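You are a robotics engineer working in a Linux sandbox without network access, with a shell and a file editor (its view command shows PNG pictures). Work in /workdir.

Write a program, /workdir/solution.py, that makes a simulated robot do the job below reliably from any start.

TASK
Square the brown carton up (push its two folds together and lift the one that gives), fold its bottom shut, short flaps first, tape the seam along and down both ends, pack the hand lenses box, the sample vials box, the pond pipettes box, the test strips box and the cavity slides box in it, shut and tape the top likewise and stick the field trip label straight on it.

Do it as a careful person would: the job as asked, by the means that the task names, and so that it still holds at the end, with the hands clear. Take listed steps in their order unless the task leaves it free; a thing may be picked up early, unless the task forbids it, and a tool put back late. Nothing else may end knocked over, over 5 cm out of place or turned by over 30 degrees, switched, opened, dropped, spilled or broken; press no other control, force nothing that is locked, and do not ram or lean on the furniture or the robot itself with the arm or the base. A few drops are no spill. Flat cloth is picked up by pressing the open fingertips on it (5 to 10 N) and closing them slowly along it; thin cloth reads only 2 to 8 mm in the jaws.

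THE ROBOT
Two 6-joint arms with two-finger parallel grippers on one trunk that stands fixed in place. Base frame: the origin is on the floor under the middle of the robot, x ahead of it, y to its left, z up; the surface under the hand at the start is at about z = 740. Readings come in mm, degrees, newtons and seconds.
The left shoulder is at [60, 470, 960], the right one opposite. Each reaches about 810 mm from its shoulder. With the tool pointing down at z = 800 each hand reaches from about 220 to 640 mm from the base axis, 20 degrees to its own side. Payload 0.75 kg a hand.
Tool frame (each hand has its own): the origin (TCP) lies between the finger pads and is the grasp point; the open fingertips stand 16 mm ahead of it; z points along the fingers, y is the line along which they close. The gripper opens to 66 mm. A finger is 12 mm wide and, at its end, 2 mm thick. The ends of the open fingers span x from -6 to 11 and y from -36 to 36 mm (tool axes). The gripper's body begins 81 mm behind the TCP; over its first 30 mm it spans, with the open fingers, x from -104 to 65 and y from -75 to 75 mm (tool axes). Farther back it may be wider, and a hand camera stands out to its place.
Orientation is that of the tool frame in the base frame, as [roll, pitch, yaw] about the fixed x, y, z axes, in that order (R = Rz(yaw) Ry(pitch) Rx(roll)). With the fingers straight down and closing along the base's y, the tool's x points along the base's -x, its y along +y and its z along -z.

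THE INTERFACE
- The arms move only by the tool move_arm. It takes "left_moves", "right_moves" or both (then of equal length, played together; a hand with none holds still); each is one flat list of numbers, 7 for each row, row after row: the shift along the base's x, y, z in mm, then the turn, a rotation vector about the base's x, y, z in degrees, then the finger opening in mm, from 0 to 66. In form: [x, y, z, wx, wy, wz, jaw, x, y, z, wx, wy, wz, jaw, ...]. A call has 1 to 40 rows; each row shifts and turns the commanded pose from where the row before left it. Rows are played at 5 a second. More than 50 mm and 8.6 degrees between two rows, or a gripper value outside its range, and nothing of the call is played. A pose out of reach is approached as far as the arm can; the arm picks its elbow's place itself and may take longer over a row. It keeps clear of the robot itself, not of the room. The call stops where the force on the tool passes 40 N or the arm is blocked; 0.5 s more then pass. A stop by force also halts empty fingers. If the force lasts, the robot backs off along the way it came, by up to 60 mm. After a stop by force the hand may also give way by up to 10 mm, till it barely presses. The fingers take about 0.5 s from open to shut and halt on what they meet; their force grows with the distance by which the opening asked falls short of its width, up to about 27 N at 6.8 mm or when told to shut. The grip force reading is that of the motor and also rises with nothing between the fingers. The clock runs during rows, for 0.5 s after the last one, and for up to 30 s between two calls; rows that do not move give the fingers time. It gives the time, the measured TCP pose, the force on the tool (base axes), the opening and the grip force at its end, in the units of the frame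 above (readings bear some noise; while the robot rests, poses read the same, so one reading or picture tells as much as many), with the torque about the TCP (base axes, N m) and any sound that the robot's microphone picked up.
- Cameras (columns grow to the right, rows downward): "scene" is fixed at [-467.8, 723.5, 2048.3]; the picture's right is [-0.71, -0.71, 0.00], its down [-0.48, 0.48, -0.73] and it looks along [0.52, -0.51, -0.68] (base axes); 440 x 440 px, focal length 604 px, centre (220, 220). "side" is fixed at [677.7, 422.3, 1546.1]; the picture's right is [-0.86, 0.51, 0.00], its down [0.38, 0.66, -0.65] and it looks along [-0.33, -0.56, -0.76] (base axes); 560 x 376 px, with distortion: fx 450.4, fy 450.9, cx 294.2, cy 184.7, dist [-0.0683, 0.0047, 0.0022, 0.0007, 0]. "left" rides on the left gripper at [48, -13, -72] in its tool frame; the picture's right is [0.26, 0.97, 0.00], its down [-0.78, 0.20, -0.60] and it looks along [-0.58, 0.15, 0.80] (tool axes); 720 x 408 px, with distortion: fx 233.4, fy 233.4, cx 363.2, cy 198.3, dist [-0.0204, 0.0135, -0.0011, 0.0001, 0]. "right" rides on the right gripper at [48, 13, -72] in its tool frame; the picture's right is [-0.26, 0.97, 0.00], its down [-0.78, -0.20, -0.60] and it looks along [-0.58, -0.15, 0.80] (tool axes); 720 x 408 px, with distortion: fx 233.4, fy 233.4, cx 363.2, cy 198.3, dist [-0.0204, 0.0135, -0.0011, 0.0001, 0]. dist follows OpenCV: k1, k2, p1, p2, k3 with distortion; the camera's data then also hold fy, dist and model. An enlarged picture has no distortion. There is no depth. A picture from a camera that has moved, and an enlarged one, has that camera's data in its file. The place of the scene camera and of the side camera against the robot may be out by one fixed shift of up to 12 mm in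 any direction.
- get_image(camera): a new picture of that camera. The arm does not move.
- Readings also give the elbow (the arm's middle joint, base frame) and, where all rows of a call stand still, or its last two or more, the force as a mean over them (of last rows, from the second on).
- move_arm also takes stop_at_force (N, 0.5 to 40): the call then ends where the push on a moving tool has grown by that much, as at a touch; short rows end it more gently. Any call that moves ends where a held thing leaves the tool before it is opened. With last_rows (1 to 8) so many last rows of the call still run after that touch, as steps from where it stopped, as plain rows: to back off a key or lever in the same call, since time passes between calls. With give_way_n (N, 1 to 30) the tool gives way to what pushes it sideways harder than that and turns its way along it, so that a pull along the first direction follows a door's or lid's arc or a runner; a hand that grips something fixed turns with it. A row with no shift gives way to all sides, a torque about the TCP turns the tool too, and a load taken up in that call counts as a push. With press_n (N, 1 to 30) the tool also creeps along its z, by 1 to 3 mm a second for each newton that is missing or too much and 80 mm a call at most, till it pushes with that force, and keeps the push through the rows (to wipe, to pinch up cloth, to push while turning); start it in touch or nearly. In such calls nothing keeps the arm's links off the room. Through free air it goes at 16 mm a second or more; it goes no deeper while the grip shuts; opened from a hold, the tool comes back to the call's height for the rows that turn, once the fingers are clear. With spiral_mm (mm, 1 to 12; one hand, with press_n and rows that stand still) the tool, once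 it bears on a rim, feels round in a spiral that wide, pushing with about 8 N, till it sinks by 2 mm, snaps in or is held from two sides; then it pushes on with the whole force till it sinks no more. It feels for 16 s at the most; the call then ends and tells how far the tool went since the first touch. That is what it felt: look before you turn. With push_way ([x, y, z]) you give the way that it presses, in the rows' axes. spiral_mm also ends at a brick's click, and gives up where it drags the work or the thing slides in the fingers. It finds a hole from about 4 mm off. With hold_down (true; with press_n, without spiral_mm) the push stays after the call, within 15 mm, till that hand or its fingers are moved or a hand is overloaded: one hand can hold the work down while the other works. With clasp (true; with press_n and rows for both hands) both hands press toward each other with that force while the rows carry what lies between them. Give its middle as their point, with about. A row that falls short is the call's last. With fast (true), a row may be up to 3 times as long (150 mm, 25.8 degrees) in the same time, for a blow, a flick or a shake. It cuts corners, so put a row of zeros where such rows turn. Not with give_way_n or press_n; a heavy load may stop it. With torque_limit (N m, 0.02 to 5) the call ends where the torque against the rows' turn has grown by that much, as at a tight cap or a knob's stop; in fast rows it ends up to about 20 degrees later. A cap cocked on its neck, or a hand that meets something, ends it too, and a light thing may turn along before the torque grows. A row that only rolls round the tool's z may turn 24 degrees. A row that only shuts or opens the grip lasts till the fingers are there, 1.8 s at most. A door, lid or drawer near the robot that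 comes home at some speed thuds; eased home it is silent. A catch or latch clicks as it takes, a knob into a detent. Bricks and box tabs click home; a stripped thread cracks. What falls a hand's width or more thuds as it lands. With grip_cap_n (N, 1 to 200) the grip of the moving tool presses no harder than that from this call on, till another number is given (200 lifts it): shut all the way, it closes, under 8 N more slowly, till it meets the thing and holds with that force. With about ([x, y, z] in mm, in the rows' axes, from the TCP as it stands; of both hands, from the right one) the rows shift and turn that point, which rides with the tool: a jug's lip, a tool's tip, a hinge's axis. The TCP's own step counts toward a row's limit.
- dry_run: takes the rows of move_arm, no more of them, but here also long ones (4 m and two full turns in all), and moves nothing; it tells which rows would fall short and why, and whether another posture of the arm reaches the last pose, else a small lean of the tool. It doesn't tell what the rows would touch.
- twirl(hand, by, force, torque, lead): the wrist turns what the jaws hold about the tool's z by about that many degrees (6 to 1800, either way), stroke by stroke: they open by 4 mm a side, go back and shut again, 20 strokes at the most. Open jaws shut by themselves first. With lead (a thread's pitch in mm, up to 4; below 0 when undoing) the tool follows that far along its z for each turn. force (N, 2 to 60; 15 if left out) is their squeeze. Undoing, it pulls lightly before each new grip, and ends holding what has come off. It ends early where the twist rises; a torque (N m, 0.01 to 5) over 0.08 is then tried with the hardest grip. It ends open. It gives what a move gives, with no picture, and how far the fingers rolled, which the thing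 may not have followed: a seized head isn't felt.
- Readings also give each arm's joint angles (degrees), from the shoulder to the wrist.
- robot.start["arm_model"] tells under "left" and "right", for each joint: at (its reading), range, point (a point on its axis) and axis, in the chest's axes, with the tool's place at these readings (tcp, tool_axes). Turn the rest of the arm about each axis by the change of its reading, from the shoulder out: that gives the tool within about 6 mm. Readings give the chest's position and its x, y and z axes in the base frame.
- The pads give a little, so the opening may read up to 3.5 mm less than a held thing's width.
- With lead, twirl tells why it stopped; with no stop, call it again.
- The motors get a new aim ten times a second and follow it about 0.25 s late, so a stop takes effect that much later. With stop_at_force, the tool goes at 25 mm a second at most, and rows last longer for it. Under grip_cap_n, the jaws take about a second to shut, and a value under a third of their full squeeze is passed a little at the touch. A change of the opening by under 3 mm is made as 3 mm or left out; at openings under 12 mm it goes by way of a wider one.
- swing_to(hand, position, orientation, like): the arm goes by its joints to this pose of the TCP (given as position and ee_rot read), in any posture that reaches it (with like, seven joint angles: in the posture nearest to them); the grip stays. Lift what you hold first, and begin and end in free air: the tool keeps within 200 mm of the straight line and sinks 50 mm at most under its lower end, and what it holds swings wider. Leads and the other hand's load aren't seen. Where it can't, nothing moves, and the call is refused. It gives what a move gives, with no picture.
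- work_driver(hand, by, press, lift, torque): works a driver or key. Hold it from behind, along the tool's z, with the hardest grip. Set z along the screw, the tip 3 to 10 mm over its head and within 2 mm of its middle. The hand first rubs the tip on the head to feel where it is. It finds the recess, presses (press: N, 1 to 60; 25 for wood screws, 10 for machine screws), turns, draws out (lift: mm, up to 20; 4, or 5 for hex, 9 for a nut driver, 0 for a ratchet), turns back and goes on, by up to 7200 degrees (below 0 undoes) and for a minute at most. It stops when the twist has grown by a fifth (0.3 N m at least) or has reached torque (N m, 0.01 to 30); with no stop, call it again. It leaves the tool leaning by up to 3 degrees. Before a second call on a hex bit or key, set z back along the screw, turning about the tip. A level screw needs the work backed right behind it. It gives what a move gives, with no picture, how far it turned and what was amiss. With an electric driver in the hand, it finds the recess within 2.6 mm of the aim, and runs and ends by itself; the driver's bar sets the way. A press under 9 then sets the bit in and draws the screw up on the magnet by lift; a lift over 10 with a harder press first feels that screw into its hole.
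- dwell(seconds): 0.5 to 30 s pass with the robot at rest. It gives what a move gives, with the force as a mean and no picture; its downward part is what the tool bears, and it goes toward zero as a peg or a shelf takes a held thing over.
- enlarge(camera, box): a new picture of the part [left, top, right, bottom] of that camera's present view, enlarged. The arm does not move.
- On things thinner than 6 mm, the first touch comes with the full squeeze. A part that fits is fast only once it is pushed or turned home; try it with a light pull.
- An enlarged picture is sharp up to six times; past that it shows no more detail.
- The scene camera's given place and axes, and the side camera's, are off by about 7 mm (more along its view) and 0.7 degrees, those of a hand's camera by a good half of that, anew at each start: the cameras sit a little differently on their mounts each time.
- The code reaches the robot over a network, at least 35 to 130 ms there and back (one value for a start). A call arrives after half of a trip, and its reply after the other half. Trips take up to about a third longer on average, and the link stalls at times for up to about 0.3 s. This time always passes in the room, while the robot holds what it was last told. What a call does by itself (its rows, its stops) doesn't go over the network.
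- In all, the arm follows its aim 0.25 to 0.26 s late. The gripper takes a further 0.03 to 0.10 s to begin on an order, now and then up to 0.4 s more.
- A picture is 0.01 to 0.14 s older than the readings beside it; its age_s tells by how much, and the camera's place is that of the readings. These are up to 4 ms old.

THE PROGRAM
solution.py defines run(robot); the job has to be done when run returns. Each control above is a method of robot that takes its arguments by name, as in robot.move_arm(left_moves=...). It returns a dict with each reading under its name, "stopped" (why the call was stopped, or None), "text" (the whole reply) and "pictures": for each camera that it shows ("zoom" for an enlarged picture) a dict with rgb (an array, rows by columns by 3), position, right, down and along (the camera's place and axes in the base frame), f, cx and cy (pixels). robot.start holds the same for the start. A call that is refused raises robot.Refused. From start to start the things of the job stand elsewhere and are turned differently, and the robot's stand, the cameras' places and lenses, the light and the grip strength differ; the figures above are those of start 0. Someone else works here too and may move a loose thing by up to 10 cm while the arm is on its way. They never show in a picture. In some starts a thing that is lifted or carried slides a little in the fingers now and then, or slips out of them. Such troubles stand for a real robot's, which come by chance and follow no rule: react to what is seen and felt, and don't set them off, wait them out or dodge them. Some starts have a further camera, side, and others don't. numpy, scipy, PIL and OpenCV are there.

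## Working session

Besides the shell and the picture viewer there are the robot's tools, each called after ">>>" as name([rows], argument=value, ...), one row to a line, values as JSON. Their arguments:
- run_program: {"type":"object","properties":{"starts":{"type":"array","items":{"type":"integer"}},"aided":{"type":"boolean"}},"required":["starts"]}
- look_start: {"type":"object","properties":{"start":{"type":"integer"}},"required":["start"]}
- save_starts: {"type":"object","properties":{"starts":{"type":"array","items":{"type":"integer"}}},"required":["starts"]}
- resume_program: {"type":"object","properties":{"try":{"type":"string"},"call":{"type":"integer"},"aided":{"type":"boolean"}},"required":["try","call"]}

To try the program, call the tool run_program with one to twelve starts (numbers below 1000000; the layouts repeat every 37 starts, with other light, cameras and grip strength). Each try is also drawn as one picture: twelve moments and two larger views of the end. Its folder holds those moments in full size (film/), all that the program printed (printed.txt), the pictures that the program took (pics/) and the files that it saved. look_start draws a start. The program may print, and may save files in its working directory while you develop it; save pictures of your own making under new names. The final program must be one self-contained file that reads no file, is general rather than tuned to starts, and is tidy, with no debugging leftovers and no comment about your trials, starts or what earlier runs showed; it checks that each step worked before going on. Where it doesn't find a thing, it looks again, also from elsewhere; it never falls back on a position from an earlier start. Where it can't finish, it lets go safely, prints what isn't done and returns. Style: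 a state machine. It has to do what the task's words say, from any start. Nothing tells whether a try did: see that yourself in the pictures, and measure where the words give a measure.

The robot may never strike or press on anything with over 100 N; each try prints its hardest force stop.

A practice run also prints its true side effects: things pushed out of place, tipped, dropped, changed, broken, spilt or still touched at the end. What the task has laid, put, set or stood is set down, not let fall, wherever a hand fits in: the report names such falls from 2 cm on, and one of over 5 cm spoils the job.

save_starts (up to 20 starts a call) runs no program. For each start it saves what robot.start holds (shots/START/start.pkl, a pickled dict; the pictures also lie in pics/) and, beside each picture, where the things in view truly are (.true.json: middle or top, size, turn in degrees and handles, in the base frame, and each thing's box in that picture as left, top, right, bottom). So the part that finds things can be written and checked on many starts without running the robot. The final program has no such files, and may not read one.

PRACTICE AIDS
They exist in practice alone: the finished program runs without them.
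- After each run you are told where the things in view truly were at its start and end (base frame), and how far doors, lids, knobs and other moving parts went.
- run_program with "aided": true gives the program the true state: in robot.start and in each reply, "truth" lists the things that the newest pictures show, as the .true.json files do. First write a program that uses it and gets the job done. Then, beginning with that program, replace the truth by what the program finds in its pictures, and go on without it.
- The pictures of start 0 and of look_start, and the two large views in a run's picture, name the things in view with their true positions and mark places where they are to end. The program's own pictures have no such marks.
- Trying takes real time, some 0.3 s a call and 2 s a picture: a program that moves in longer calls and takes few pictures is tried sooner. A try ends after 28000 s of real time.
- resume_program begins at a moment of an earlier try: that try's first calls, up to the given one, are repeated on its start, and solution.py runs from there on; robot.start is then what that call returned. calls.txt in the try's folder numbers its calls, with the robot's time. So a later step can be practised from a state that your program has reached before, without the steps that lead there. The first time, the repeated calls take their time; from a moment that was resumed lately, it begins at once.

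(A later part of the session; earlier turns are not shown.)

```bash
cd /workdir; cat src/head.py src/kin.py src/rig.py
```

```text
import itertools

import cv2
import numpy as np
from scipy.spatial.transform import Rotation

X, Y, Z = np.eye(3)
SIDE = {"left": -1.0, "right": 1.0}
SHOULDER = {"left": np.array([60.0, 470.0, 960.0]), "right": np.array([60.0, -470.0, 960.0])}
UPPER_ARM, FOREARM, HAND = np.array([59.55, 0.0, 300.0]), 300.0, 199.8
JOINT_LOW = np.array([-175.0, -104.0, 2.0, -175.0, -105.0, -175.0])
JOINT_HIGH = np.array([175.0, 70.0, 178.0, 175.0, 126.0, 175.0])


def vec(*values):
    return np.array(values, float)


def unit(v):
    return np.asarray(v, float) / np.linalg.norm(v)


def rot(axis, degrees):
    return from_rotvec(unit(axis) * degrees)


def rotvec(matrix):
    return np.degrees(Rotation.from_matrix(matrix).as_rotvec())


def from_rotvec(degrees):
    return cv2.Rodrigues(np.radians(np.asarray(degrees, float)))[0]


def pose(matrix=None, position=(0, 0, 0)):
    T = np.eye(4)
    if matrix is not None:
        T[:3, :3] = matrix
    T[:3, 3] = position
    return T


def apply(T, points):
    return np.asarray(points, float) @ T[:3, :3].T + T[:3, 3]


def inverse(T):
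    return pose(T[:3, :3].T, -T[:3, :3].T @ T[:3, 3])


def frame(z, x=None, y=None):
    """Axes with the given z and with x (or y) as near as can be to the given one."""
    z = unit(z)
    if x is None:
        x = np.cross(y, z)
    x = unit(x - z * np.dot(x, z))
    return np.column_stack([x, np.cross(z, x), z])


def heading(yaw, dip=0.0):
    a, d = np.radians(yaw), np.radians(dip)
    return vec(np.cos(a) * np.cos(d), np.sin(a) * np.cos(d), -np.sin(d))


def wrap(degrees, period=360.0):
    return (degrees + period / 2) % period - period / 2


def forward(hand, q):
    """Tool pose, elbow and wrist for six joint angles."""
    s = SIDE[hand]
    R = rot(Z, s * q[0]) @ rot(Y, q[1])
    elbow = SHOULDER[hand] + R @ UPPER_ARM
    R = R @ rot(Y, q[2])
    wrist = elbow + R[:, 2] * FOREARM
    R = R @ rot(Z, s * q[3]) @ rot(Y, q[4]) @ rot(Z, s * q[5])
    return pose(R, wrist + R[:, 2] * HAND), elbow, wrist


def postures(hand, T):
    """The joint angles, elbow up, that give this tool pose, whatever the joints' ranges."""
    s = SIDE[hand]
    w = T[:3, 3] - T[:3, 2] * HAND - SHOULDER[hand]
    upper, span = np.linalg.norm(UPPER_ARM), np.linalg.norm(w)
    c = (span ** 2 - upper ** 2 - FOREARM ** 2) / (2 * upper * FOREARM)
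    if abs(c) >= 1:
        return []
    bend = np.arccos(c)
    offset = np.arctan2(UPPER_ARM[0], UPPER_ARM[2])
    lean = np.arctan2(np.hypot(w[0], w[1]), w[2]) - np.arctan2(FOREARM * np.sin(bend), upper + FOREARM * c)
    q0, q1, q2 = np.degrees([np.arctan2(w[1], w[0]), lean - offset, bend + offset])
    M = (rot(Z, q0) @ rot(Y, q1 + q2)).T @ T[:3, :3]
    found = []
    for k in (1, -1):
        q4 = np.degrees(np.arctan2(k * np.hypot(M[0, 2], M[1, 2]), M[2, 2]))
        q3 = np.degrees(np.arctan2(k * M[1, 2], k * M[0, 2]))
        q5 = np.degrees(np.arctan2(k * M[2, 1], -k * M[2, 0]))
        found.append(vec(s * q0, q1, q2, s * q3, q4, s * q5))
    return found


def joint_margin(q):
    return min(np.min(q - JOINT_LOW), np.min(JOINT_HIGH - q), q[2] - 26.0, q[4] - 6.0)


def nearest_posture(hand, T, like):
    """The joint angles for T that go on from the angles `like`, or None if T is too far."""
    found = [like + wrap(q - like) for q in postures(hand, T)]
    return min(found, key=lambda q: np.abs(q - like).sum()) if found else None


def blend(A, B, t):
    turn = from_rotvec(rotvec(B[:3, :3] @ A[:3, :3].T) * t)
    return pose(turn @ A[:3, :3], A[:3, 3] * (1 - t) + B[:3, 3] * t)


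def gap(A, B):
    """Distance (mm) and angle (degrees) between two poses."""
    return np.linalg.norm(B[:3, 3] - A[:3, 3]), np.linalg.norm(rotvec(B[:3, :3] @ A[:3, :3].T))


def shifted(T, by):
    return pose(T[:3, :3], T[:3, 3] + by)


def aimed(yaw, dip=90.0, roll=0.0):
    """Tool axes that head `yaw` and dip below level; with no roll the hand camera is underneath."""
    return frame(heading(yaw, dip), x=-heading(yaw, dip - 90)) @ rot(Z, roll)


def placed(axes, point, at):
    """The pose with these axes that has its own `point` at the place `at`."""
    return pose(axes, np.asarray(at, float) - axes @ np.asarray(point, float))


def yaw_of(T):
    return np.degrees(np.arctan2(T[1, 0], T[0, 0]))


def bearing(hand, point):
    """The heading from a shoulder to a point."""
    x, y = point[:2] - SHOULDER[hand][:2]
    return np.degrees(np.arctan2(y, x))


def follow(hand, poses, q):
    """Joint angles through a list of poses, going on from q; None if one is too far."""
    track = []
    for T in poses:
        q = nearest_posture(hand, T, q)
        if q is None:
            return None
        track.append(q)
    return track


def best_posture(hand, poses):
    """The joint angles for the first of these poses, and the degrees that the joints keep to spare through all."""
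    fine = poses[:1] + [blend(A, B, t) for A, B in zip(poses, poses[1:]) for t in (0.5, 1.0)]
    found = postures(hand, poses[0])
    track = follow(hand, fine, found[0]) if found else None
    return (found[0], min(map(joint_margin, track))) if track else (None, -np.inf)


def sag(hand, q):
    """How far each joint hangs below its command under the arm's own weight (degrees)."""
    T, elbow, wrist = forward(hand, q)
    s, top = SIDE[hand], SHOULDER[hand]
    across, forearm = rot(Z, s * q[0])[:, 1], unit(wrist - elbow)
    masses = [(0.8, top + 0.7 * (elbow - top)), (0.73, elbow + 187 * forearm), (0.67, wrist + 82 * T[:3, 2])]

    def torque(axis, point, first):
        return sum(axis @ np.cross(at - point, -0.00981 * mass * Z) for mass, at in masses[first:])

    pitch = rot(forearm, s * q[3]) @ across
    return vec(0, 0.13 * torque(across, top, 0), 0.14 * torque(across, elbow, 1),
               0.7 * torque(s * forearm, wrist, 2), 0.2 * torque(pitch, wrist, 2), 0)


GIVE = vec(0.72, 0.21, 0.18, 0.7, 0.3, 1.0)


def loaded(hand, T, *pushes):
    """The pose to command so that the soft arm stands at T while it exerts these forces, each at its point."""
    found = postures(hand, T)
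    if not found:
        return T
    q = found[0]
    nudged = [forward(hand, q + d)[0] @ inverse(T) for d in np.eye(6) * 0.01]
    torques = sum(np.array([np.dot(apply(N, point) - point, force) for N in nudged]) for force, point in pushes)
    return forward(hand, q + GIVE * np.degrees(torques) / 10)[0]


HANDS = ("left", "right")
OPEN, SHUT = 66.0, 0.0
TIP = 16.0
TABLE = 740.0
FRICTION = vec(0.14, 0.75, 0.35, 0.22, 0.2, 0.17)


class Trouble(Exception):
    """A step has not worked."""


class Arm:
    """One arm: what its motors read, and where it truly is once its offsets are known."""

    def __init__(self, hand, reply):
        self.hand = hand
        self.offsets = np.zeros(6)
        self.mount = np.eye(4)
        self.jaw = OPEN
        self.update(reply)
        self.restart()

    def update(self, reply):
        turn = Rotation.from_euler("xyz", reply[self.hand + "_ee_rot"], degrees=True).as_matrix()
        self.read = pose(turn, reply[self.hand + "_position"])
        rough = np.delete(np.array(reply[self.hand + "_joint angles"], float), 2)
        fine = nearest_posture(self.hand, self.read, rough)
        self.read_joints = fine if fine is not None and np.abs(fine - rough).max() < 0.3 else rough
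        self.force = np.array(reply[self.hand + "_force"], float)
        self.width = reply[self.hand + "_grip_width"]
        self.squeeze = reply[self.hand + "_gripper_force"]

    def restart(self):
        """Takes the place where the arm stands as its command."""
        self.lead = np.zeros(6)
        self.aim = self.read_joints.copy()
        self.sent = self.aim - sag(self.hand, self.aim)

    @property
    def joints(self):
        return self.read_joints + self.offsets

    @property
    def pose(self):
        return forward(self.hand, self.joints)[0]

    @property
    def goal_joints(self):
        return self.aim + self.offsets

    @property
    def goal(self):
        return forward(self.hand, self.goal_joints)[0]


class Rig:
    """The robot, moved in true poses."""

    def __init__(self, robot):
        self.robot = robot
        self.arms = {hand: Arm(hand, robot.start) for hand in HANDS}
        self.left, self.right = self.arms["left"], self.arms["right"]

    def call(self, name, **arguments):
        reply = getattr(self.robot, name)(**arguments)
        if "left_position" in reply:
            for arm in self.arms.values():
                arm.update(reply)
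        return reply

    def play(self, tracks, jaws=None, **options):
        """Plays lists of joint angles, as the motors count them. Tells why it stopped, if it did."""
        jaws = jaws or {}
        count = max(len(track) for track in tracks.values())
        for first in range(0, count, 40):
            moves = {}
            for hand, track in tracks.items():
                arm, rows = self.arms[hand], []
                for k in range(first, min(first + 40, count)):
                    A, B = forward(hand, arm.sent)[0], forward(hand, track[k])[0]
                    if hand in jaws:
                        arm.jaw = jaws[hand][k]
                    rows += [*(B[:3, 3] - A[:3, 3]), *rotvec(B[:3, :3] @ A[:3, :3].T), arm.jaw]
                    arm.sent = track[k]
                moves[hand + "_moves"] = [float(value) for value in rows]
            reply = self.call("move_arm", **moves, **options)
            why = reply["stopped"] or next((str(v) for key, v in reply.items() if "out of reach" in key), None)
            if why:
                for hand in tracks:
                    self.arms[hand].restart()
                return why
        return None

    def drive(self, tracks, hold=0, jaws=None, **options):
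        """Plays lists of true joint angles, each joint commanded ahead by what its friction costs."""
        sent = {}
        for hand, track in tracks.items():
            arm, rows = self.arms[hand], []
            last = arm.goal_joints
            for q in track + [track[-1]] * hold:
                arm.lead = np.clip(arm.lead + 2 * (q - last), -FRICTION, FRICTION)
                arm.aim, last = q - arm.offsets, q
                rows.append(arm.aim - sag(hand, q) + arm.lead)
            sent[hand] = rows
        jaws = {hand: list(j) + [j[-1]] * hold for hand, j in (jaws or {}).items()}
        return self.play(sent, jaws, **options)

    def move(self, left=None, right=None, step=30.0, turn=6.0, jaw=None, hold=0, **options):
        """Straight moves through a pose or a list of poses for each hand, in steps of so many mm and degrees a row."""
        paths = {hand: [p] if isinstance(p, np.ndarray) else list(p)
                 for hand, p in zip(HANDS, (left, right)) if p is not None}
        for hand, opening in (jaw or {}).items():
            self.arms[hand].jaw = float(opening)
            paths.setdefault(hand, [self.arms[hand].goal])
        tracks = {hand: [self.arms[hand].goal_joints] for hand in paths}
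        at = {hand: self.arms[hand].goal for hand in paths}
        for leg in range(max(len(path) for path in paths.values())):
            to = {hand: path[min(leg, len(path) - 1)] for hand, path in paths.items()}
            gaps = np.array([gap(at[hand], to[hand]) for hand in paths]) / (step, turn)
            count = max(1, int(np.ceil(gaps.max() - 1e-6)))
            for hand, track in tracks.items():
                for k in range(1, count + 1):
                    q = nearest_posture(hand, blend(at[hand], to[hand], k / count), track[-1])
                    if q is None or np.any(q < JOINT_LOW - 3) or np.any(q > JOINT_HIGH + 3):
                        raise Trouble(f"the {hand} arm cannot reach {to[hand][:3, 3].round()}")
                    track.append(q)
            at = to
        return self.drive({hand: track[1:] for hand, track in tracks.items()}, hold, **options)

    def sweep(self, hand, way, jaw=None):
        """Moves one arm by its joints through a list of true postures."""
        arm, track = self.arms[hand], []
        if jaw is not None:
            arm.jaw = float(jaw)
        for a, b in zip([arm.goal_joints] + way, way):
            poses = [forward(hand, q)[0] for q in np.linspace(a, b, 13)]
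            gaps = np.array([gap(A, B) for A, B in zip(poses, poses[1:])]) / (38.0, 6.5)
            count = int(np.ceil(max(12 * gaps.max(), np.abs(b - a).max() / 9.0, 1)))
            track += list(np.linspace(a, b, count + 1)[1:])
        return self.drive({hand: track})

    def settle(self, *hands, tries=2, within=1.0):
        """Works off what the hands still lack of their goals."""
        for _ in range(tries):
            tracks = {}
            for hand in hands:
                arm = self.arms[hand]
                if gap(arm.pose, arm.goal)[0] > within:
                    lack = np.clip(arm.goal_joints - arm.joints, -1.5, 1.5)
                    arm.lead = arm.lead + lack
                    tracks[hand] = [arm.sent + lack]
            if not tracks:
                return
            self.play(tracks)

    def grip(self, hand, opening, rows=3, **options):
        arm = self.arms[hand]
        arm.jaw = float(opening)
        self.play({hand: [arm.sent] * rows}, **options)
        return arm.width

    def look(self, hand, box=None):
        if box is None:
            picture = self.call("get_image", camera=hand)["pictures"][hand]
        else:
            picture = self.call("enlarge", camera=hand, box=[int(v) for v in box])["pictures"]["zoom"]
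        return View(picture, self.arms.get(hand))
```

```bash
cd /workdir; cat src/view.py src/room.py src/model.py src/moves.py
```

```text
class View:
    """A picture and the place of its camera."""

    def __init__(self, picture, arm=None):
        self.rgb = np.ascontiguousarray(picture["rgb"])
        self.height, self.width = self.rgb.shape[:2]
        self.f, self.centre = float(picture["f"]), vec(picture["cx"], picture["cy"])
        self.dist = np.array(picture.get("dist", np.zeros(5)), float)
        axes = np.column_stack([picture["right"], picture["down"], picture["along"]])
        self.place = pose(Rotation.from_matrix(axes).as_matrix(), picture["position"])
        self.hand = arm.hand if arm else None
        if arm:
            self.read_joints, self.jaw = arm.read_joints.copy(), arm.width
            self.on_tool = inverse(arm.read) @ self.place
            self.correct(arm.offsets, arm.mount)

    def correct(self, offsets, mount):
        self.tool = forward(self.hand, self.read_joints + offsets)[0]
        self.place = self.tool @ self.on_tool @ mount

    @property
    def eye(self):
        return self.place[:3, 3]

    def project(self, points):
        """Pixels of these points; those behind the camera land far outside the picture."""
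        c = (np.asarray(points, float) - self.eye) @ self.place[:3, :3]
        n = c[..., :2] / np.maximum(c[..., 2:], 1.0)
        u, v = n[..., 0], n[..., 1]
        r = np.minimum(u * u + v * v, 6.0)
        k1, k2, p1, p2 = self.dist[:4]
        g = 1 + k1 * r + k2 * r * r
        n = np.stack([u * g + 2 * p1 * u * v + p2 * (r + 2 * u * u), v * g + p1 * (r + 2 * v * v) + 2 * p2 * u * v], -1)
        return np.where(c[..., 2:] > 1.0, n * self.f + self.centre - PIXEL_MIDDLE, -1e4)

    def local_rays(self, pixels):
        n = (np.asarray(pixels, float).reshape(-1, 2) + PIXEL_MIDDLE - self.centre) / self.f
        n = cv2.undistortPoints(n[:, None], np.eye(3), self.dist)[:, 0]
        rays = np.column_stack([n, np.ones(len(n))])
        return rays / np.linalg.norm(rays, axis=1, keepdims=True)

    def rays(self, pixels):
        return self.local_rays(pixels) @ self.place[:3, :3].T

    def at_height(self, pixels, z):
        rays = self.rays(pixels)
        return self.eye + rays * ((z - self.eye[2]) / rays[:, 2])[:, None]

    def sees(self, pixels, border=1):
        u, v = pixels[..., 0], pixels[..., 1]
        return (u >= border) & (v >= border) & (u <= self.width - 1 - border) & (v <= self.height - 1 - border)


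PIXEL_MIDDLE = 0.5


def sample(image, pixels):
    """Bilinear values of an image at an array of pixels."""
    flat = np.asarray(pixels, np.float32).reshape(-1, 2)
    padded = np.zeros((-(-len(flat) // 1024) * 1024 or 1024, 2), np.float32)
    padded[:len(flat)] = flat
    grid = padded.reshape(-1, 1024, 2)
    values = cv2.remap(image, grid[..., 0], grid[..., 1], cv2.INTER_LINEAR, borderMode=cv2.BORDER_REPLICATE)
    return values.reshape(-1, *image.shape[2:])[:len(flat)].reshape(*np.shape(pixels)[:-1], *image.shape[2:])


def match_views(views):
    """Rays of the same spots in pairs of hand pictures: the two views' numbers and the two rays."""
    sift = cv2.SIFT_create(1500, contrastThreshold=0.015)
    spots = []
    for view in views:
        own = [v.rgb.mean(2) for v in views if v.hand == view.hand]
        fingers = (np.percentile(own, 85, axis=0) < 125).astype(np.uint8)
        free = 255 * (1 - cv2.dilate(fingers, np.ones((15, 15), np.uint8)))
        points, looks = sift.detectAndCompute(cv2.cvtColor(view.rgb, cv2.COLOR_RGB2GRAY), free)
        if len(points) < 12:
            spots.append(None)
            continue
        spots.append((view.local_rays([p.pt for p in points]), np.sqrt(looks / looks.sum(1, keepdims=True))))
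    pairs = []
    for i, j in itertools.combinations(range(len(views)), 2):
        if spots[i] is None or spots[j] is None:
            continue
        likeness = spots[i][1] @ spots[j][1].T
        rows, best = np.arange(len(likeness)), likeness.argmax(1)
        second, first = np.partition(likeness, -2, axis=1)[:, -2:].T
        keep = (1 - first < 0.64 * (1 - second)) & (likeness.argmax(0)[best] == rows)
        a, b = spots[i][0][keep], spots[j][0][best[keep]]
        across = np.cross(a @ views[i].place[:3, :3].T, b @ views[j].place[:3, :3].T)
        keep = np.abs(across @ unit(views[i].eye - views[j].eye)) < 0.2
        a, b = a[keep], b[keep]
        if len(a) < 12:
            continue
        _, keep = cv2.findEssentialMat(a[:, :2] / a[:, 2:], b[:, :2] / b[:, 2:], np.eye(3), cv2.RANSAC, 0.999, 1 / 233)
        if keep is not None and keep.sum() >= 12:
            keep = np.flatnonzero(keep)[:120]
            pairs.append((np.full(len(keep), i), np.full(len(keep), j), a[keep], b[keep]))
    if not pairs:
        raise Trouble("the hand cameras show nothing to calibrate on")
    return [np.concatenate(part) for part in zip(*pairs)]


def calibrate(rig, views):
    """Finds each arm's joint offsets and camera mount, as those that make its pictures agree."""
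    first, second, rays_a, rays_b = match_views(views)
    spread = np.tile([2, 0.6, 0.6, 3, 3, 3, 0.3, 0.3, 0.3, 3, 3, 3], 2)

    def adopt(p):
        for arm, values in zip(rig.arms.values(), p.reshape(2, 12)):
            arm.offsets, arm.mount = values[:6].copy(), pose(from_rotvec(values[6:9]), values[9:])
        for view in views:
            view.correct(rig.arms[view.hand].offsets, rig.arms[view.hand].mount)

    def misses(p):
        adopt(p)
        places = np.array([view.place for view in views])
        a = np.einsum("nij,nj->ni", places[first, :3, :3], rays_a)
        b = np.einsum("nij,nj->ni", places[second, :3, :3], rays_b)
        base = places[first, :3, 3] - places[second, :3, 3]
        ca, cb = np.cross(base, a), np.cross(base, b)
        return views[0].f * (ca * b).sum(1) / np.sqrt((ca * ca).sum(1) + (cb * cb).sum(1))

    p = np.zeros(24)
    for scale in (20, 10, 10, 5, 3, 2, 1, 1, 0.6, 0.6, 0.5):
        r = misses(p)
        weight = (1 + (r / scale) ** 2) ** -0.75 / max(scale, 1.5)
        J = np.column_stack([(misses(p + d) - r) / 1e-3 * weight for d in np.eye(24) * 1e-3])
        p -= np.linalg.solve(J.T @ J + np.diag(spread ** -2.0), J.T @ (r * weight) + p / spread ** 2)
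    return np.abs(misses(p))


def block(T, low, high):
    """An obstacle: the box between two corners in the frame T."""
    low, high = np.asarray(low, float), np.asarray(high, float)
    return inverse(T @ pose(None, (low + high) / 2)), (high - low) / 2


def skin(low, high, spacing=30.0):
    """Points on the faces of a box."""
    axes = [np.linspace(a, b, int(np.ceil((b - a) / spacing)) + 1) for a, b in zip(low, high)]
    points = np.array(list(itertools.product(*axes)))
    return points[(np.isclose(points, low) | np.isclose(points, high)).any(1)]


def clearance(points, blocks):
    """The least distance from the points to the obstacles; below zero inside one."""
    least = np.inf
    for into, half in blocks:
        d = np.abs(apply(into, points)) - half
        least = min(least, (np.linalg.norm(np.maximum(d, 0), axis=-1) + np.minimum(d.max(-1), 0)).min())
    return least


HAND_PARTS = [((-35, -70, -105), (35, 70, -72)), ((35, -30, -85), (65, 30, -58)),
              ((-110, -25, -135), (-55, 25, -92)), ((-35, -35, -230), (35, 35, -105))]
HAND_SKIN = np.vstack([skin(*part) for part in HAND_PARTS])
FIXTURES = [block(np.eye(4), (-500, -1200, 0), (1200, 1200, TABLE)),
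            block(np.eye(4), (-300, -700, 0), (170, 700, 830))]


def hand_skin(jaw):
    """Points on a hand, in its tool frame."""
    depth = np.array([0.0, 12.0, 25.0, 45.0, 70.0])
    fingers = [(x, side * y, TIP - d) for d in depth for side in (-1, 1)
               for x in (-0.38 * d, 10 + 0.3 * d) for y in (jaw / 2, jaw / 2 + 1 + min(0.44 * d, 27))]
    return np.vstack([fingers, HAND_SKIN])


def forearm(hand, q):
    _, elbow, wrist = forward(hand, q)
    return pose(frame(wrist - elbow, x=np.cross(Z, wrist - SHOULDER[hand])), elbow)


FOREARM_PART = (-28, -28, -30), (28, 28, FOREARM)
FOREARM_SKIN = skin(*FOREARM_PART, spacing=60.0)


def arm_skin(hand, q, on_tool):
    return np.vstack([apply(forward(hand, q)[0], on_tool), apply(forearm(hand, q), FOREARM_SKIN)])


def arm_blocks(hand, q, jaw):
    T = forward(hand, q)[0]
    fingers = (-20, -jaw / 2 - 20, -72), (28, jaw / 2 + 20, TIP)
    return [block(T, *part) for part in HAND_PARTS + [fingers]] + [block(forearm(hand, q), *FOREARM_PART)]


def find_way(hand, start, end, on_tool, blocks):
    """Postures to pass through from one to another so that the arm keeps clear of the obstacles."""
    def spare(q):
        return clearance(arm_skin(hand, q, on_tool), blocks)

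    def raised(q, by):
        return np.clip(q - vec(0, by, 0, 0, 0, 0), JOINT_LOW + 20, JOINT_HIGH)

    def worst(way):
        least = np.inf
        for a, b in zip(way, way[1:]):
            count = 2 + int(np.abs((b - a) * (1, 1, 0.8, 0.5, 0.5, 0.25)).max() / 4)
            least = min(least, *map(spare, np.linspace(a, b, count)[1:]))
        return least

    needed = min(20.0, spare(start) - 2, spare(end) - 2)
    ways = [[start, end]]
    for by in (10, 22, 36):
        ways += [[start, raised((start + end) / 2, by), end], [start, raised(start, by), raised(end, by), end]]
    ways += [[start, raised(start, by), raised(PARKED[hand], by), raised(end, by), end] for by in (0, 15, 30)]
    scores = []
    for way in ways:
        scores.append(worst(way))
        if scores[-1] >= needed:
            return way[1:]
    if max(scores) < min(needed, 5.0):
        raise Trouble(f"the {hand} hand has no free way")
    return ways[int(np.argmax(scores))][1:]


PARKED = {"left": vec(15, -30, 115, 0, 80, 0), "right": vec(-5, -30, 115, 0, 80, 0)}


WALL, FLAP, CARD = 91.0, 70.0, 4.0
LONG, SHORT = 210.0, 140.0
BOXES = {"hand lenses": vec(86, 52, 32), "sample vials": vec(80, 54, 34), "pond pipettes": vec(104, 38, 28),
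         "test strips": vec(78, 40, 26), "cavity slides": vec(82, 32, 22)}
GUN_PARTS = [((-153, -30, -14), (-15, -6, 14)), ((-16, -50, -29), (93, 63, 29)), ((90, -63, -29), (154, -10, 29))]
GUN_SKIN = np.vstack([skin(*part) for part in GUN_PARTS])
GUN_GRIP, GUN_ROLLER, GUN_NOSE = vec(-78, -18, 0), vec(142, -51, 1), vec(154, 0, -29)
GUN_MASS_AT, GUN_WEIGHT, ROLLER_RADIUS = vec(15, -5, 0), 4.5, 12.0
FINGERTIP = vec(5, 0, 16.5)
PINCH = vec(5, 0, 12)
MAT = TABLE + 1.0
SIDES = ("front", "right", "back", "left")


class Carton:
    """The carton: u runs along its front wall, v toward its top flaps, w toward its back wall."""

    ROLL = {"lying": 0.0, "bottom up": -90.0, "upright": 90.0}

    def __init__(self, stance, x, y, yaw, opening=90.0, bottom=(0, 0, 0, 0), top=(0, 0, 0, 0)):
        self.stance, self.x, self.y, self.yaw, self.opening = stance, x, y, yaw, opening
        self.flaps = {"bottom": np.array(bottom, float), "top": np.array(top, float)}

    def but(self, **changes):
        return Carton(**{**dict(stance=self.stance, x=self.x, y=self.y, yaw=self.yaw, opening=self.opening),
                         **self.flaps, **changes})

    @property
    def pose(self):
        """The frame in the middle of the four walls."""
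        height = {"lying": CARD + SHORT / 2 * np.sin(np.radians(self.opening)),
                  "bottom up": WALL / 2 + FLAP + 2, "upright": WALL / 2 + 2}[self.stance]
        return pose(rot(Z, self.yaw) @ rot(X, self.ROLL[self.stance]), (self.x, self.y, MAT + height))

    @property
    def rim(self):
        """The level frame between the hinges of the upper long flaps: x along the seam, y away from the robot."""
        return pose(rot(Z, self.yaw), self.pose[:3, 3] + Z * WALL / 2)

    @property
    def foot(self):
        """The level frame under the middle of the front wall of the lying carton."""
        return pose(rot(Z, self.yaw), vec(self.x, self.y, MAT)) @ pose(None, -X * self.slant[0] / 2)

    @property
    def slant(self):
        return rot(Y, -self.opening) @ X * SHORT

    def panels(self):
        """Each wall and flap by name, as a frame and two corners of a box in it."""
        corner, C, panels = -(X * LONG + self.slant) / 2, self.pose, {}
        for k, (side, edge) in enumerate(zip(SIDES, (X * LONG, self.slant, -X * LONG, -self.slant))):
            along, half = unit(edge), np.linalg.norm(edge) / 2
            W = C @ pose(np.column_stack([along, Y, np.cross(along, Y)]), corner + edge / 2)
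            reach = WALL / 2 - CARD * (k % 2)
            panels[side] = W, (-half, -reach, -CARD), (half, reach, 0)
            for end, sign in (("bottom", -1), ("top", 1)):
                hinge = W @ pose(rot(X, sign * self.flaps[end][k]), (0, sign * reach, -CARD / 2))
                panels[side, end] = (hinge, (3 - half, min(0, sign * FLAP), -CARD / 2),
                                     (half - 3, max(0, sign * FLAP), CARD / 2))
            corner = corner + edge
        return panels

    def corners(self):
        return np.vstack([apply(T, list(itertools.product(*zip(low, high)))) for T, low, high in self.panels().values()])

    def hull(self):
        inside = apply(inverse(self.pose), self.corners())
        return block(self.pose, inside.min(0), inside.max(0))


SITE = dict(x=322.0, y=-162.0, yaw=-90.0)


def pushing(hand, T, force, point=FINGERTIP):
    """The command with which the hand stands at T and exerts this force at a point of its tool frame."""
    return loaded(hand, T, (np.asarray(force, float), apply(T, point)))


def chisel(hand, F, u, z, force=(0, 0, 0)):
    """A fingertip set against a fold of the lying carton, whose foot frame is F."""
    axes, tip = (aimed(0, 55, -90), FINGERTIP) if hand == "left" else (aimed(180, 55, 90), FINGERTIP - Y * OPEN / 2)
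    return pushing(hand, F @ placed(axes, tip, (u, -25, z)), F[:3, :3] @ force, tip)


def raised_fold(F, angle, push=0.0, bend=0.0, off=0.0):
    """The right fingertip in the fold that gives, at this angle of the end wall, pushing toward the other fold."""
    out, onward = rot(Y, -angle) @ X, rot(Y, -angle) @ Z
    u, _, z = vec(LONG / 2, 0, CARD) + out * (SHORT + off)
    toward = -unit(X * LONG + out * SHORT) if not bend else -out
    return chisel("right", F, u, z, toward * push + onward * bend)


def clasp(hand, C, grip, dip=0.0, force=0.0, off=0.0):
    """Both fingertips on an end wall of the carton, whose middle frame is C; grip is their place and roll."""
    v, w, roll = grip
    inward = -SIDE[hand] * X
    axes = rot(Z, SIDE[hand] * dip) @ frame(inward, x=Y * roll)
    T = C @ placed(axes, FINGERTIP, vec(0, v, w) - inward * (LONG / 2 + CARD + off))
    return pushing(hand, T, C[:3, :3] @ inward * force)


def on_short_flap(hand, B, angle, off=0.0, radius=38.0, force=0.0):
    """The fingertips on the outer face of an upper short flap that stands at this angle; B is the rim frame."""
    s = SIDE[hand]
    flap = rot(Y, -s * angle)
    at = vec(s * (LONG / 2 + 2), 0, -CARD) + flap @ vec(s * (2 + off), 0, radius)
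    axes = aimed(90 + s * 90, np.interp(angle, [-50, 0, 90, 135], [15, 25, 52, 60]))
    return pushing(hand, B @ placed(axes, FINGERTIP, at), B[:3, :3] @ flap @ X * -s * force)


def wedge(B, z):
    """The open right fingers, upright between the short flaps."""
    return B @ placed(rot(X, -10) @ frame(-Z, x=-Y), FINGERTIP, (0, 33, z - CARD))


def on_near_flap(B, angle, off=0.0, force=0.0):
    """The edge of the left fingers on the outer face of the near long flap."""
    flap, edge = rot(X, -angle), FINGERTIP + 5 * X
    at = vec(0, -SHORT / 2 - 2, 0) + flap @ vec(-50, -2 - off, 58)
    return pushing("left", B @ placed(frame(heading(0, 45), x=Y), edge, at), B[:3, :3] @ flap @ Y * force, edge)


def on_far_flap(B, angle, u=84.0, radius=52.0):
    """The right jaws round the side edge of the far long flap."""
    return B @ pose(rot(X, angle), (0, SHORT / 2 + 2, 0)) @ placed(aimed(180, 15, 180), FINGERTIP, (u, 0, radius))


def holding_down(B, u, w, z=0.0, force=0.0):
    """The shut left fingers, lying nearly flat on the shut flaps."""
    edge = FINGERTIP + 5 * X
    return pushing("left", B @ placed(aimed(73, 24), edge, (u, w, CARD / 2 + z)), -Z * force, edge)


def gun_in_hand(swing, pitch=0.0):
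    """The gun's pose in the tool frame: with a swing of -90 as it is picked up, with none along the fingers."""
    return pose(rot(Y, 90 + swing), PINCH) @ placed(frame(-Z, x=-X) @ rot(Z, pitch), GUN_GRIP + (0, 0, -12), (0, 0, 0))


def gun_on_seam(B, u, z, rake):
    """The gun with its roller's middle at this place in the plane of the seam and its handle `rake` above level."""
    return B @ placed(frame(Y, x=rot(Y, -rake) @ -X), GUN_ROLLER, (u, 0, z))


def carrying_gun(G, hold, force=(0, 0, 0)):
    """The command that has the gun at G while its roller exerts this force; the gun gives a little in the jaws."""
    roller, middle, pivot = apply(G, [GUN_ROLLER, GUN_MASS_AT, GUN_GRIP])
    torque = G[:3, 2] @ (np.cross(roller - pivot, -np.asarray(force)) + np.cross(middle - pivot, -GUN_WEIGHT * Z)) / 1000
    pitch = np.sign(torque) * np.interp(abs(torque), [0, 0.5, 0.8, 2.0], [0, 2.3, 7.0, 8.0])
    T = G @ pose(None, GUN_GRIP) @ pose(rot(Z, -pitch)) @ pose(None, -GUN_GRIP) @ inverse(hold)
    return loaded("right", T, (GUN_WEIGHT * Z, middle), (np.asarray(force, float), roller))


def lifting_gun(G, angle):
    """The upright right hand on the handle of the gun that lies at G, raised about its nose by this angle."""
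    T = G @ inverse(gun_in_hand(-90))
    pinch = apply(inverse(G) @ T, PINCH)
    return placed(T[:3, :3], PINCH, apply(G @ pose(rot(Y, angle), GUN_NOSE), pinch - GUN_NOSE))
```

```bash
cd /workdir; cat src/dev.py src/job.py src/dev2.py; cat tools/mk.sh tools/last.sh; cat exp/f1.py; ls exp tools
```

```text
import os,pickle,time,json,sys
np.set_printoptions(precision=1,suppress=True,linewidth=220)
LOG=open('log.txt','w',buffering=1)
def log(*a,**k): print(*a,file=LOG,**k)
def things(r):
    t=r['truth']
    if isinstance(t,dict): t=t['things']
    return {x['name'].replace('brown carton ',''):x for x in t}
class DevRig(Rig):
    quiet=False
    def __init__(s,robot):
        super().__init__(robot); s.n=0; s.truth=things(robot.start) if robot.start.get('truth') else {}
        s.cams={c:View(p) for c,p in robot.start.get('pictures',{}).items() if c in('scene','side')}; s.jlog=[]
    def call(s,name,**k):
        s.n+=1; r=super().call(name,**k); s.reply=r
        if r.get('truth'): s.truth.update(things(r)); s.fresh=things(r)
        if name in('move_arm','swing_to'):
            hs=[h for h in HANDS if h+'_moves' in k or k.get('hand')==h]
            extra=[f'{a}={v}' for a,v in r.items() if not a.startswith(('left_','right_','chest','text','time_s','pictures','stopped','truth')) and 'joints allow' not in a and 'stops so far' not in a]
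            for h in hs: s.jlog.append((h,s.arms[h].sent.copy(),s.arms[h].read_joints.copy(),s.arms[h].force.copy(),np.array(r[h+'_torque']))); pickle.dump(s.jlog,open('jlog.pkl','wb'))
            if not s.quiet or r['stopped'] or extra: log(s.n,'t%.0f'%r['time_s'],*[f"{h[0]} p{a.pose[:3,3]} e{a.pose[:3,3]-a.goal[:3,3]} F{a.force.round()} w{a.width}" for h in hs for a in [s.arms[h]]],r['stopped'] or '',*extra)
        return r
    def look(s,hand,box=None):
        v=super().look(hand,box); v.n=s.n; v.truth=dict(getattr(s,'fresh',{})); v.cam=hand
        d=dict(v.__dict__); pickle.dump(d,open(f'pics/v{s.n:04d}.pkl','wb')); os.makedirs('show',exist_ok=True); cv2.imwrite(f'show/{s.n:04d}_{hand}.png',v.rgb[...,::-1]); return v
    def zoom(s,cam,P,size):
        c=s.cams[cam]; u,v=c.project(P); h=size/2*c.f/np.linalg.norm(np.array(P)-c.eye)
        return s.look(cam,[max(0,u-h),max(0,v-h),min(c.width,u+h),min(c.height,v+h)])
    def view(s,P,size=450,cams=('scene','side')):
        T={}
        for c in cams:
            if c in s.cams: s.zoom(c,P,size); T.update(getattr(s,'fresh',{}))
        s.state(T)
    def state(s,t):
        ab=lambda k:''.join(w[0].upper() if w!='bottom' else 'b' for w in k.split()[:2]).replace('T','t').replace('W','w')
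        log('   TRUTH',{k:(t[k]['centre'],t[k].get('yaw'),t[k].get('tilt')) for k in ('brown carton','red tape gun') if k in t},' '.join(f"{ab(k)}={v['now']:.0f}" for k,v in sorted(t.items()) if 'now' in v))
    def save(s,/,**extra):
        pickle.dump(dict(arms={h:dict(a.__dict__) for h,a in s.arms.items()},n=s.n,cams={c:dict(v.__dict__) for c,v in s.cams.items()},truth=s.truth,extra=extra),open(f'state_{s.n}.pkl','wb')); log('SAVED',s.n)
    def load(s,run,n):
        d=pickle.load(open(f'/workdir/runs/{run}/state_{n}.pkl','rb')); s.n=d['n']; s.truth=d['truth']
        for h in HANDS: s.arms[h].__dict__.update(d['arms'][h])
        s.cams={c:asview(v) for c,v in d['cams'].items()}
        return d['extra']
def asview(d):
    v=View.__new__(View); v.__dict__.update(d); return v
def up(h,T): return postures(h,T)[0]


def closeup(g,h,P,size):
    v=g.look(h); u,w=v.project(P); r=max(size/2*v.f/np.linalg.norm(np.array(P)-v.eye),20)
    return g.look(h,[max(0,u-r*1.5),max(0,w-r),min(v.width,u+r*1.5),min(v.height,w+r)])
def camat(h,eye,yaw,dip,roll=0):
    T=aimed((0,0,0),yaw,dip,roll); return shifted(T,np.array(eye)-T[:3,:3]@vec(48,13*SIDE[h],-72))
def held(R,point,at): return pose(R,np.asarray(at,float)-R@np.asarray(point,float))


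class Job:
    """The states of the job; each returns the name of the next one."""

    def __init__(self, rig, eyes):
        self.rig, self.eyes = rig, eyes
        self.carton, self.boxes, self.gun, self.label = None, {}, None, None
        self.load = {hand: np.zeros((0, 3)) for hand in HANDS}
        self.in_hand = None

    # Moving about

    def things(self, *left_out):
        """The loose and fixed things of the room as obstacles."""
        blocks = FIXTURES + [block(T, -BOXES[name] / 2, BOXES[name] / 2)
                             for name, T in self.boxes.items() if name not in left_out]
        if self.carton and "carton" not in left_out:
            blocks.append(self.carton.hull())
        if self.gun is not None and "gun" not in left_out:
            blocks += [block(self.gun, *part) for part in GUN_PARTS]
        if self.label is not None:
            blocks.append(block(self.label, (-62, -50, -80), (62, 96, 2)))
        return blocks

    def go(self, hand, joints, jaw=None, without=()):
        arm, other = self.rig.arms[hand], self.rig.arms["left" if hand == "right" else "right"]
        blocks = self.things(*without) + arm_blocks(other.hand, other.joints, other.width)
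        on_tool = np.vstack([hand_skin(max(arm.width, jaw or 0)), self.load[hand]])
        why = self.rig.sweep(hand, find_way(hand, arm.goal_joints, joints, on_tool, blocks), jaw)
        if why:
            raise Trouble(f"the {hand} arm was held up on its way ({why})")

    def begin(self, hand, poses, jaw=None, without=()):
        """Brings a hand through free air to the first of these poses, in a posture that serves for all of them."""
        joints, spare = best_posture(hand, poses)
        if spare < -2:
            raise Trouble(f"the {hand} arm cannot reach {poses[0][:3, 3].round()}")
        self.go(hand, joints, jaw, without)

    def park(self, *hands):
        for hand in hands:
            self.go(hand, PARKED[hand])

    # The flat carton

    def survey(self):
        self.eyes.calibrate()
        self.park(*HANDS)
        self.carton, self.boxes, self.gun, self.label = self.eyes.everything()
        return "open_carton"

    def open_carton(self):
        rig, F = self.rig, self.carton.foot
        left_end, right_end = -LONG / 2, LONG / 2 + SHORT
        arc = [raised_fold(F, a) for a in (0, 45, 90, 135)]
        self.begin("left", [chisel("left", F, left_end - 14, z) for z in (45, 0)], SHUT)
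        self.begin("right", [chisel("right", F, right_end + 14, 45)] + arc, OPEN)
        rig.move(left=chisel("left", F, left_end - 14, 8), right=chisel("right", F, right_end + 14, 8), step=15)
        rig.move(left=chisel("left", F, left_end - 14, 0, -6 * Z), right=chisel("right", F, right_end + 14, 0, -6 * Z),
                 step=4, hold=1)
        tips = {"left": FINGERTIP, "right": FINGERTIP - Y * OPEN / 2}
        level = {hand: apply(rig.arms[hand].pose, tips[hand])[2] - MAT for hand in HANDS}
        log("level", level)
        FL, FR = shifted(F, Z * (level["left"] + DEV.get("zl", 1.5))), shifted(F, Z * (level["right"] + DEV.get("zr", 4.5)))

        def span():
            return np.linalg.norm(np.subtract(*[apply(rig.arms[hand].pose, tips[hand]) for hand in HANDS]))

        rig.move(left=[chisel("left", FL, left_end - 12, 3), chisel("left", FL, left_end - 6, 0)],
                 right=[raised_fold(FR, 1, off=12), raised_fold(FR, 0, off=6)], step=4, hold=1)
        rig.settle(*HANDS, within=0.6)
        rig.move(left=chisel("left", FL, left_end + 1, 0, X * 6), right=raised_fold(FR, 0, 6, off=-1), step=3, hold=1)
        flat = span()
        rig.move(right=raised_fold(FR, 8, 8, off=-1), step=5)
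        log("span", flat, span())
        rig.move(left=chisel("left", FL, left_end, 0, X * 20), right=raised_fold(FR, 12, 20), step=4, hold=1)
        log("span", span())
        rig.move(right=[raised_fold(FR, a, 20) for a in (20, 28)], step=8, hold=1)
        log("span", span())
        peek(self)
        if not 5 < flat - span() < 20:
            raise Trouble("the fold did not give")
        rig.move(left=[chisel("left", FL, left_end, 0, X * 12)] * 4,
                 right=[raised_fold(FR, a, 14) for a in (40, 55, 70, 84)], step=12)
        rig.move(right=raised_fold(FR, 86, 18, 5), step=6)
        peek(self)
        rig.move(left=[chisel("left", FL, left_end - 20, 5), chisel("left", FL, left_end - 120, 130)])
        rig.move(right=[raised_fold(FR, a, push, 6) for a, push in ((95, 18), (105, 16), (120, 12), (134, 10))], step=12)
        peek(self)
        rig.move(right=[raised_fold(FR, a, off=off) for a, off in ((125, 0), (110, 0), (95, 0), (85, 8), (75, 70))], step=16)
        self.carton = self.eyes.carton(self.carton.but(opening=85, **dict(zip("xy", F[:2, 3]))))
        return "stand_bottom_up"

    def carry_carton(self, end, grip, dips, turn):
        """Clasps the carton by its end walls, turns it about its length and sets it down as `end`."""
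        rig, A, B = self.rig, self.carton.pose, end.pose
        back = B @ pose(rot(X, -turn))
        way = [(A, dips[0]), (shifted(A, 12 * Z), dips[0])]
        for t in np.linspace(0, 1, 2 + abs(turn) // 22):
            C = blend(A, back, t) @ pose(rot(X, turn * t))
            lowest = apply(C @ inverse(A), self.carton.corners())[:, 2].min()
            way.append((shifted(C, Z * (MAT + 48 - lowest)), dips[0] + (dips[1] - dips[0]) * t))
        way.append((shifted(B, 14 * Z), dips[1]))

        def both(*stops, **how):
            return {hand: [clasp(hand, C, grip, dip, **how) for C, dip in stops] for hand in HANDS}

        for hand in HANDS:
            self.begin(hand, [clasp(hand, shifted(A, 25 * Z), grip, dips[0], off=50)] + both(*way)[hand], 40.0)
        rig.move(**both(way[0], off=12), hold=1)
        rig.move(**both(way[0], force=9), step=4, hold=1)
        rig.move(**both(*way[1:], force=9), step=16)
        peek(self)
        rig.move(**both((shifted(B, Z), dips[1]), force=9), step=4, hold=1)
        rig.move(**both((shifted(B, Z), dips[1]), off=10), step=5)
        rig.move(**both((shifted(B, 25 * Z), dips[1]), off=55))
        self.carton = self.eyes.carton(end)

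    def stand_bottom_up(self):
        self.carry_carton(self.carton.but(stance="bottom up", opening=90, **SITE), (0, 40, -1), (0, -12), -90)
        return "fold_short_flaps"

    # Shutting the upper end

    @property
    def end(self):
        return "top" if self.carton.stance == "upright" else "bottom"

    def fold_short_flaps(self):
        rig, B = self.rig, self.carton.rim
        first = dict(zip(HANDS, self.carton.flaps[self.end][[3, 1]]))
        for hand in HANDS:
            self.begin(hand, [on_short_flap(hand, B, first[hand], 45)] + [on_short_flap(hand, B, a) for a in (45, 135)], 30.0)
        rig.move(**{hand: on_short_flap(hand, B, first[hand], 8) for hand in HANDS}, step=15, hold=1)
        rig.move(**{hand: [on_short_flap(hand, B, a, force=4) for a in np.linspace(first[hand], 118, 9)] for hand in HANDS},
                 step=9, hold=1)
        peek(self)
        rig.move(**{hand: [on_short_flap(hand, B, a, off, r) for a, off, r in ((95, 0, 38), (70, 3, 38), (40, 50, 70))]
                    for hand in HANDS}, step=18)
        folded = self.carton.flaps[self.end] * (1, 0, 1, 0) + (0, 63, 0, 63)
        self.carton = self.eyes.carton(self.carton.but(**{self.end: folded}))
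        return "fold_long_flaps"

    def long_flaps(self):
        """The angles of the near and the far long flap at the upper end."""
        return self.carton.flaps[self.end][[2, 0] if self.end == "top" else [0, 2]]

    def fold_long_flaps(self):
        rig, B = self.rig, self.carton.rim
        near, far = self.long_flaps()
        self.begin("right", [wedge(B, 100), wedge(B, -22)], OPEN)
        self.begin("left", [shifted(on_near_flap(B, near, 25), 60 * Z)] + [on_near_flap(B, a) for a in (near, 45, 90)], SHUT)
        rig.move(left=on_near_flap(B, near, 15), right=wedge(B, 25))
        rig.move(right=wedge(B, -22), step=6, hold=1)
        peek(self)
        rig.move(left=[on_near_flap(B, a, force=4.5) for a in np.linspace(near, 90, 8)], step=10, hold=1)
        peek(self)
        rig.move(right=wedge(B, -14), jaw={"right": 15}, step=3)
        rig.move(right=wedge(B, 105))
        self.begin("right", [on_far_flap(B, far, 150, 65)] + [on_far_flap(B, a) for a in (far, 30, 78)], 50.0)
        rig.move(right=[on_far_flap(B, far, 125), on_far_flap(B, far)], step=20, hold=1)
        rig.grip("right", SHUT)
        rig.move(right=[on_far_flap(B, a) for a in np.linspace(far, 78, 8)[1:]], step=10, hold=1)
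        peek(self)
        rig.move(left=shifted(rig.left.pose, 60 * Z))
        self.carton = self.carton.but(**{self.end: (60, 88, 60, 88)})
        self.begin("left", [holding_down(B, -5, 10, z) for z in (60, 0)])
        rig.move(left=holding_down(B, -5, 10, 12, 3), step=10)
        rig.grip("right", 10)
        rig.move(right=on_far_flap(B, 78, 150), step=10)
        rig.move(left=holding_down(B, -5, 10, 0, 12), right=shifted(on_far_flap(B, 78, 170), 90 * Z), step=20, hold=1)
        self.carton = self.eyes.carton(self.carton.but(**{self.end: (90, 90, 90, 90)}))
        return "fetch_gun"

    # The tape

    def fetch_gun(self):
        rig, G = self.rig, self.gun
        low = lifting_gun(G, 0)
        self.begin("right", [shifted(low, 110 * Z), low, lifting_gun(G, 60)], 45.0)
        rig.move(right=[shifted(low, 40 * Z), shifted(low, 2 * Z)], step=20, hold=1)
        if abs(rig.grip("right", SHUT) - 21.6) > 3:
            raise Trouble("the gun's handle is not in the jaws")
        high = shifted(lifting_gun(G, 60), 110 * Z)
        rig.move(right=[lifting_gun(G, a) for a in (10, 20, 30, 40, 50, 60)] + [high], step=20)
        self.eyes.gun_in_hand()
        rig.move(right=placed(rot(G[:3, 1], -22) @ high[:3, :3], PINCH, apply(high, PINCH) - 50 * G[:3, 0]), hold=3)
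        self.gun_home, self.gun = G, None
        self.in_hand = self.eyes.gun_in_hand()
        self.load["right"] = apply(self.in_hand, GUN_SKIN)
        return "tape_seam"

    def run(self, state="survey"):
        while state:
            mark(self, state)
            state = getattr(self, state)()
SURVEY={'right':[[-18,-9,112,-1,82,-8],[1,2,95,-4,85,-59],[35,-1,111,-37,36,-90],[50,10,95,-45,80,-45],[44,-21,140,-5,26,8],[37,-15,110,-2,81,27],[47,26,63,3,100,18],[47,29,64,0,87,107],[33,14,97,37,71,70],[10,7,101,50,81,85]],
'left':[[61,41,41,0,86,1],[47,35,52,4,96,57],[50,-2,98,-3,80,41],[70,5,105,-45,70,-8],[54,6,102,-19,44,-85],[19,2,96,-9,79,-110],[29,3,90,-3,91,-31],[21,10,98,51,100,2],[41,10,99,23,67,-32],[35,28,64,30,100,-11]]}
def sweep2(g,ends):
    starts={h:g.arms[h].goal_joints for h in ends}; n=1
    for h,q in ends.items():
        P=[forward(h,p)[0] for p in np.linspace(starts[h],q,13)]
        n=max(n,12*(np.array([gap(a,b) for a,b in zip(P,P[1:])])/(38,6.5)).max(),np.abs(q-starts[h]).max()/9)
    g.drive({h:list(np.linspace(starts[h],q,int(np.ceil(n))+1)[1:]) for h,q in ends.items()},1)
class TrueEyes:
    def __init__(s,rig): s.rig=rig
    def calibrate(s):
        g=s.rig; views=[]
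        if 'loaded' in DEV: return
        for k in range(10):
            sweep2(g,{h:vec(*SURVEY[h][k]) for h in HANDS}); views+=[g.look(h) for h in HANDS]
        r=calibrate(g,views); log('cal',len(r),np.median(r),(r<1).mean()); os.system('rm -rf show')
    def see(s,P,size=500,show=True):
        g=s.rig; T={}
        for c in g.cams:
            if show and (c=='side' or 'side' not in g.cams): g.zoom(c,P,size)
            else: g.call('enlarge',camera=c,box=[0,0,g.cams[c].width,g.cams[c].height])
            T.update(g.fresh)
        return T
    def everything(s):
        s.see(vec(400,-100,750),900); T=s.rig.truth; P=lambda t:pose(rot(Z,t['yaw']),t['centre'])
        return s.carton(Carton('lying',350,-200,-90,2)),{k:P(T[k+' box']) for k in BOXES},P(T['red tape gun']),P(T['field trip label'])
    def carton(s,guess):
        T=s.see(guess.pose[:3,3]); s.rig.state(T)
        from scipy.optimize import least_squares
        fl={e:[T.get(f'{k} {e} flap',{}).get('now',a) for k,a in zip(SIDES,guess.flaps[e])] for e in ('bottom','top')}
        op=[T[k+' wall']['now'] if k!='back' else 180-T[k+' wall']['now'] for k in SIDES[1:] if k+' wall' in T]
        c=guess.but(opening=np.mean(op) if op else guess.opening,**fl)
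        def miss(p):
            r=[]
            for k,(W,lo,hi) in c.but(x=p[0],y=p[1],yaw=p[2]).panels().items():
                n='brown carton' if k=='front' else k+' wall' if isinstance(k,str) else f'{k[0]} {k[1]} flap'
                if n in T: r.append(apply(W,(np.array(lo)+hi)/2)-T[n]['centre'])
            return np.ravel(r)
        f=least_squares(miss,[c.x,c.y,c.yaw]); c=c.but(x=f.x[0],y=f.x[1],yaw=f.x[2])
        log('   CARTON',c.stance,f.x,'open %.1f'%c.opening,'res',np.abs(f.fun.reshape(-1,3)).max(0),'dz %.1f'%-f.fun[2::3].mean()); return c
    def gun_in_hand(s,B=None):
        g=s.rig
        for c in g.cams:
            g.call('enlarge',camera=c,box=[0,0,g.cams[c].width,g.cams[c].height])
            if 'red tape gun' in g.fresh: break
        else: log('gun unseen'); return gun_in_hand(9)
        t=g.fresh['red tape gun']; I=inverse(g.right.pose); c=apply(I,t['centre']); h=apply(I,t['handles'][0]); d=c-h
        sw=np.degrees(np.arctan2(d[0],d[2])); p=np.degrees(np.arcsin(d[1]/np.linalg.norm(d)))-10.4
        H=pose(gun_in_hand(sw,p)[:3,:3],c); r=apply(g.right.pose@H,GUN_ROLLER)
        log('   gun pivot',apply(H,GUN_GRIP+(0,0,-12)),'swing %.1f pitch %.1f w %.1f'%(sw,p,g.right.width),'roller',r if B is None else apply(inverse(B),r),'carton',g.fresh.get('brown carton',{}).get('centre'))
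        return H@pose(None,GUN_GRIP)@pose(rot(Z,-p))@pose(None,-GUN_GRIP)
DEV={}
def peek(job,size=450):
    if DEV.get('peek',1): job.rig.state(job.eyes.see(job.carton.pose[:3,3]+30*Z,size))
class Stop(BaseException): pass
def mark(job,state):
    log('==',state,job.rig.n)
    if job.rig.n!=DEV.get('loaded'): job.rig.save(state=state,job={k:v for k,v in job.__dict__.items() if k not in('rig','eyes','carton')},carton=job.carton and dict(job.carton.__dict__))
    if state==DEV.get('stop') and job.rig.n!=DEV.get('loaded') or not hasattr(job,state): raise Stop
def start(robot,run=None,n=None,state=None,quiet=True,eyes=None,**dev):
    DEV.update(dev); g=DevRig(robot); g.quiet=quiet; job=Job(g,(eyes or TrueEyes)(g))
    if run:
        e=g.load(run,n); DEV['loaded']=n; job.__dict__.update(e.get('job',{})); state=state or e.get('state')
        if e.get('carton'): job.carton=Carton.__new__(Carton); job.carton.__dict__.update(e['carton'])
    return job,state or 'survey'
def play(job,state):
    try: job.run(state)
    except Stop: pass
    except Trouble as t: log('TROUBLE',t); peek(job)
#!/bin/bash
# build dev solution.py: mk.sh 'python args for start()'  or  mk.sh exp/X.py
cd /workdir; cat src/head.py src/kin.py src/rig.py src/view.py src/room.py src/model.py src/moves.py src/dev.py src/job.py src/dev2.py > solution.py
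if [ -f "$1" ]; then cat "$1" >> solution.py; else printf 'def run(robot):\n    play(*start(robot,%s))\n' "$1" >> solution.py; fi
python3 -c "import ast;ast.parse(open('solution.py').read())"
#!/bin/bash
# show log + montage of the pictures named in shown.txt (or matching pattern) of the latest run: last.sh cols scale [pattern]
cd /workdir; d=$(ls -d runs/* | sort -V | tail -1); echo $d; cat $d/log.txt | cut -c1-330; grep -A12 Traceback $d/printed.txt | tail -5
python3 tools/mont.py tmp/a.png ${1:-4} ${2:-0.7} $(ls $d/show/*.png | grep -E "${3:-.}")
def run(robot):
    job,_=start(robot,'057_start8',73); rig=job.rig
    for t in (1,2,4,8):
        rig.call('dwell',seconds=t); rig.state(job.eyes.see(job.carton.pose[:3,3],show=False))
exp:
cal.py
clasp.py
e1.py
e10.py
e11.py
e12.py
e13.py
e14.py
e15.py
e16.py
e17.py
e18.py
e19.py
e2.py
e20.py
e21.py
e22.py
e23.py
e24.py
e25.py
e26.py
e27.py
e28.py
e29.py
e3.py
e30.py
e31.py
e32.py
e33.py
e34.py
e35.py
e36.py
e37.py
e4.py
e5.py
e6.py
e7.py
e8.py
e9.py
f1.py
gun.py
survey.py

tools:
calba.py
caldirect.py
calfit.py
calmodel.py
fake.py
last.sh
lay.py
lib.py
mk.sh
mont.py
off.py
orth.py
plan.py
summ.py
```

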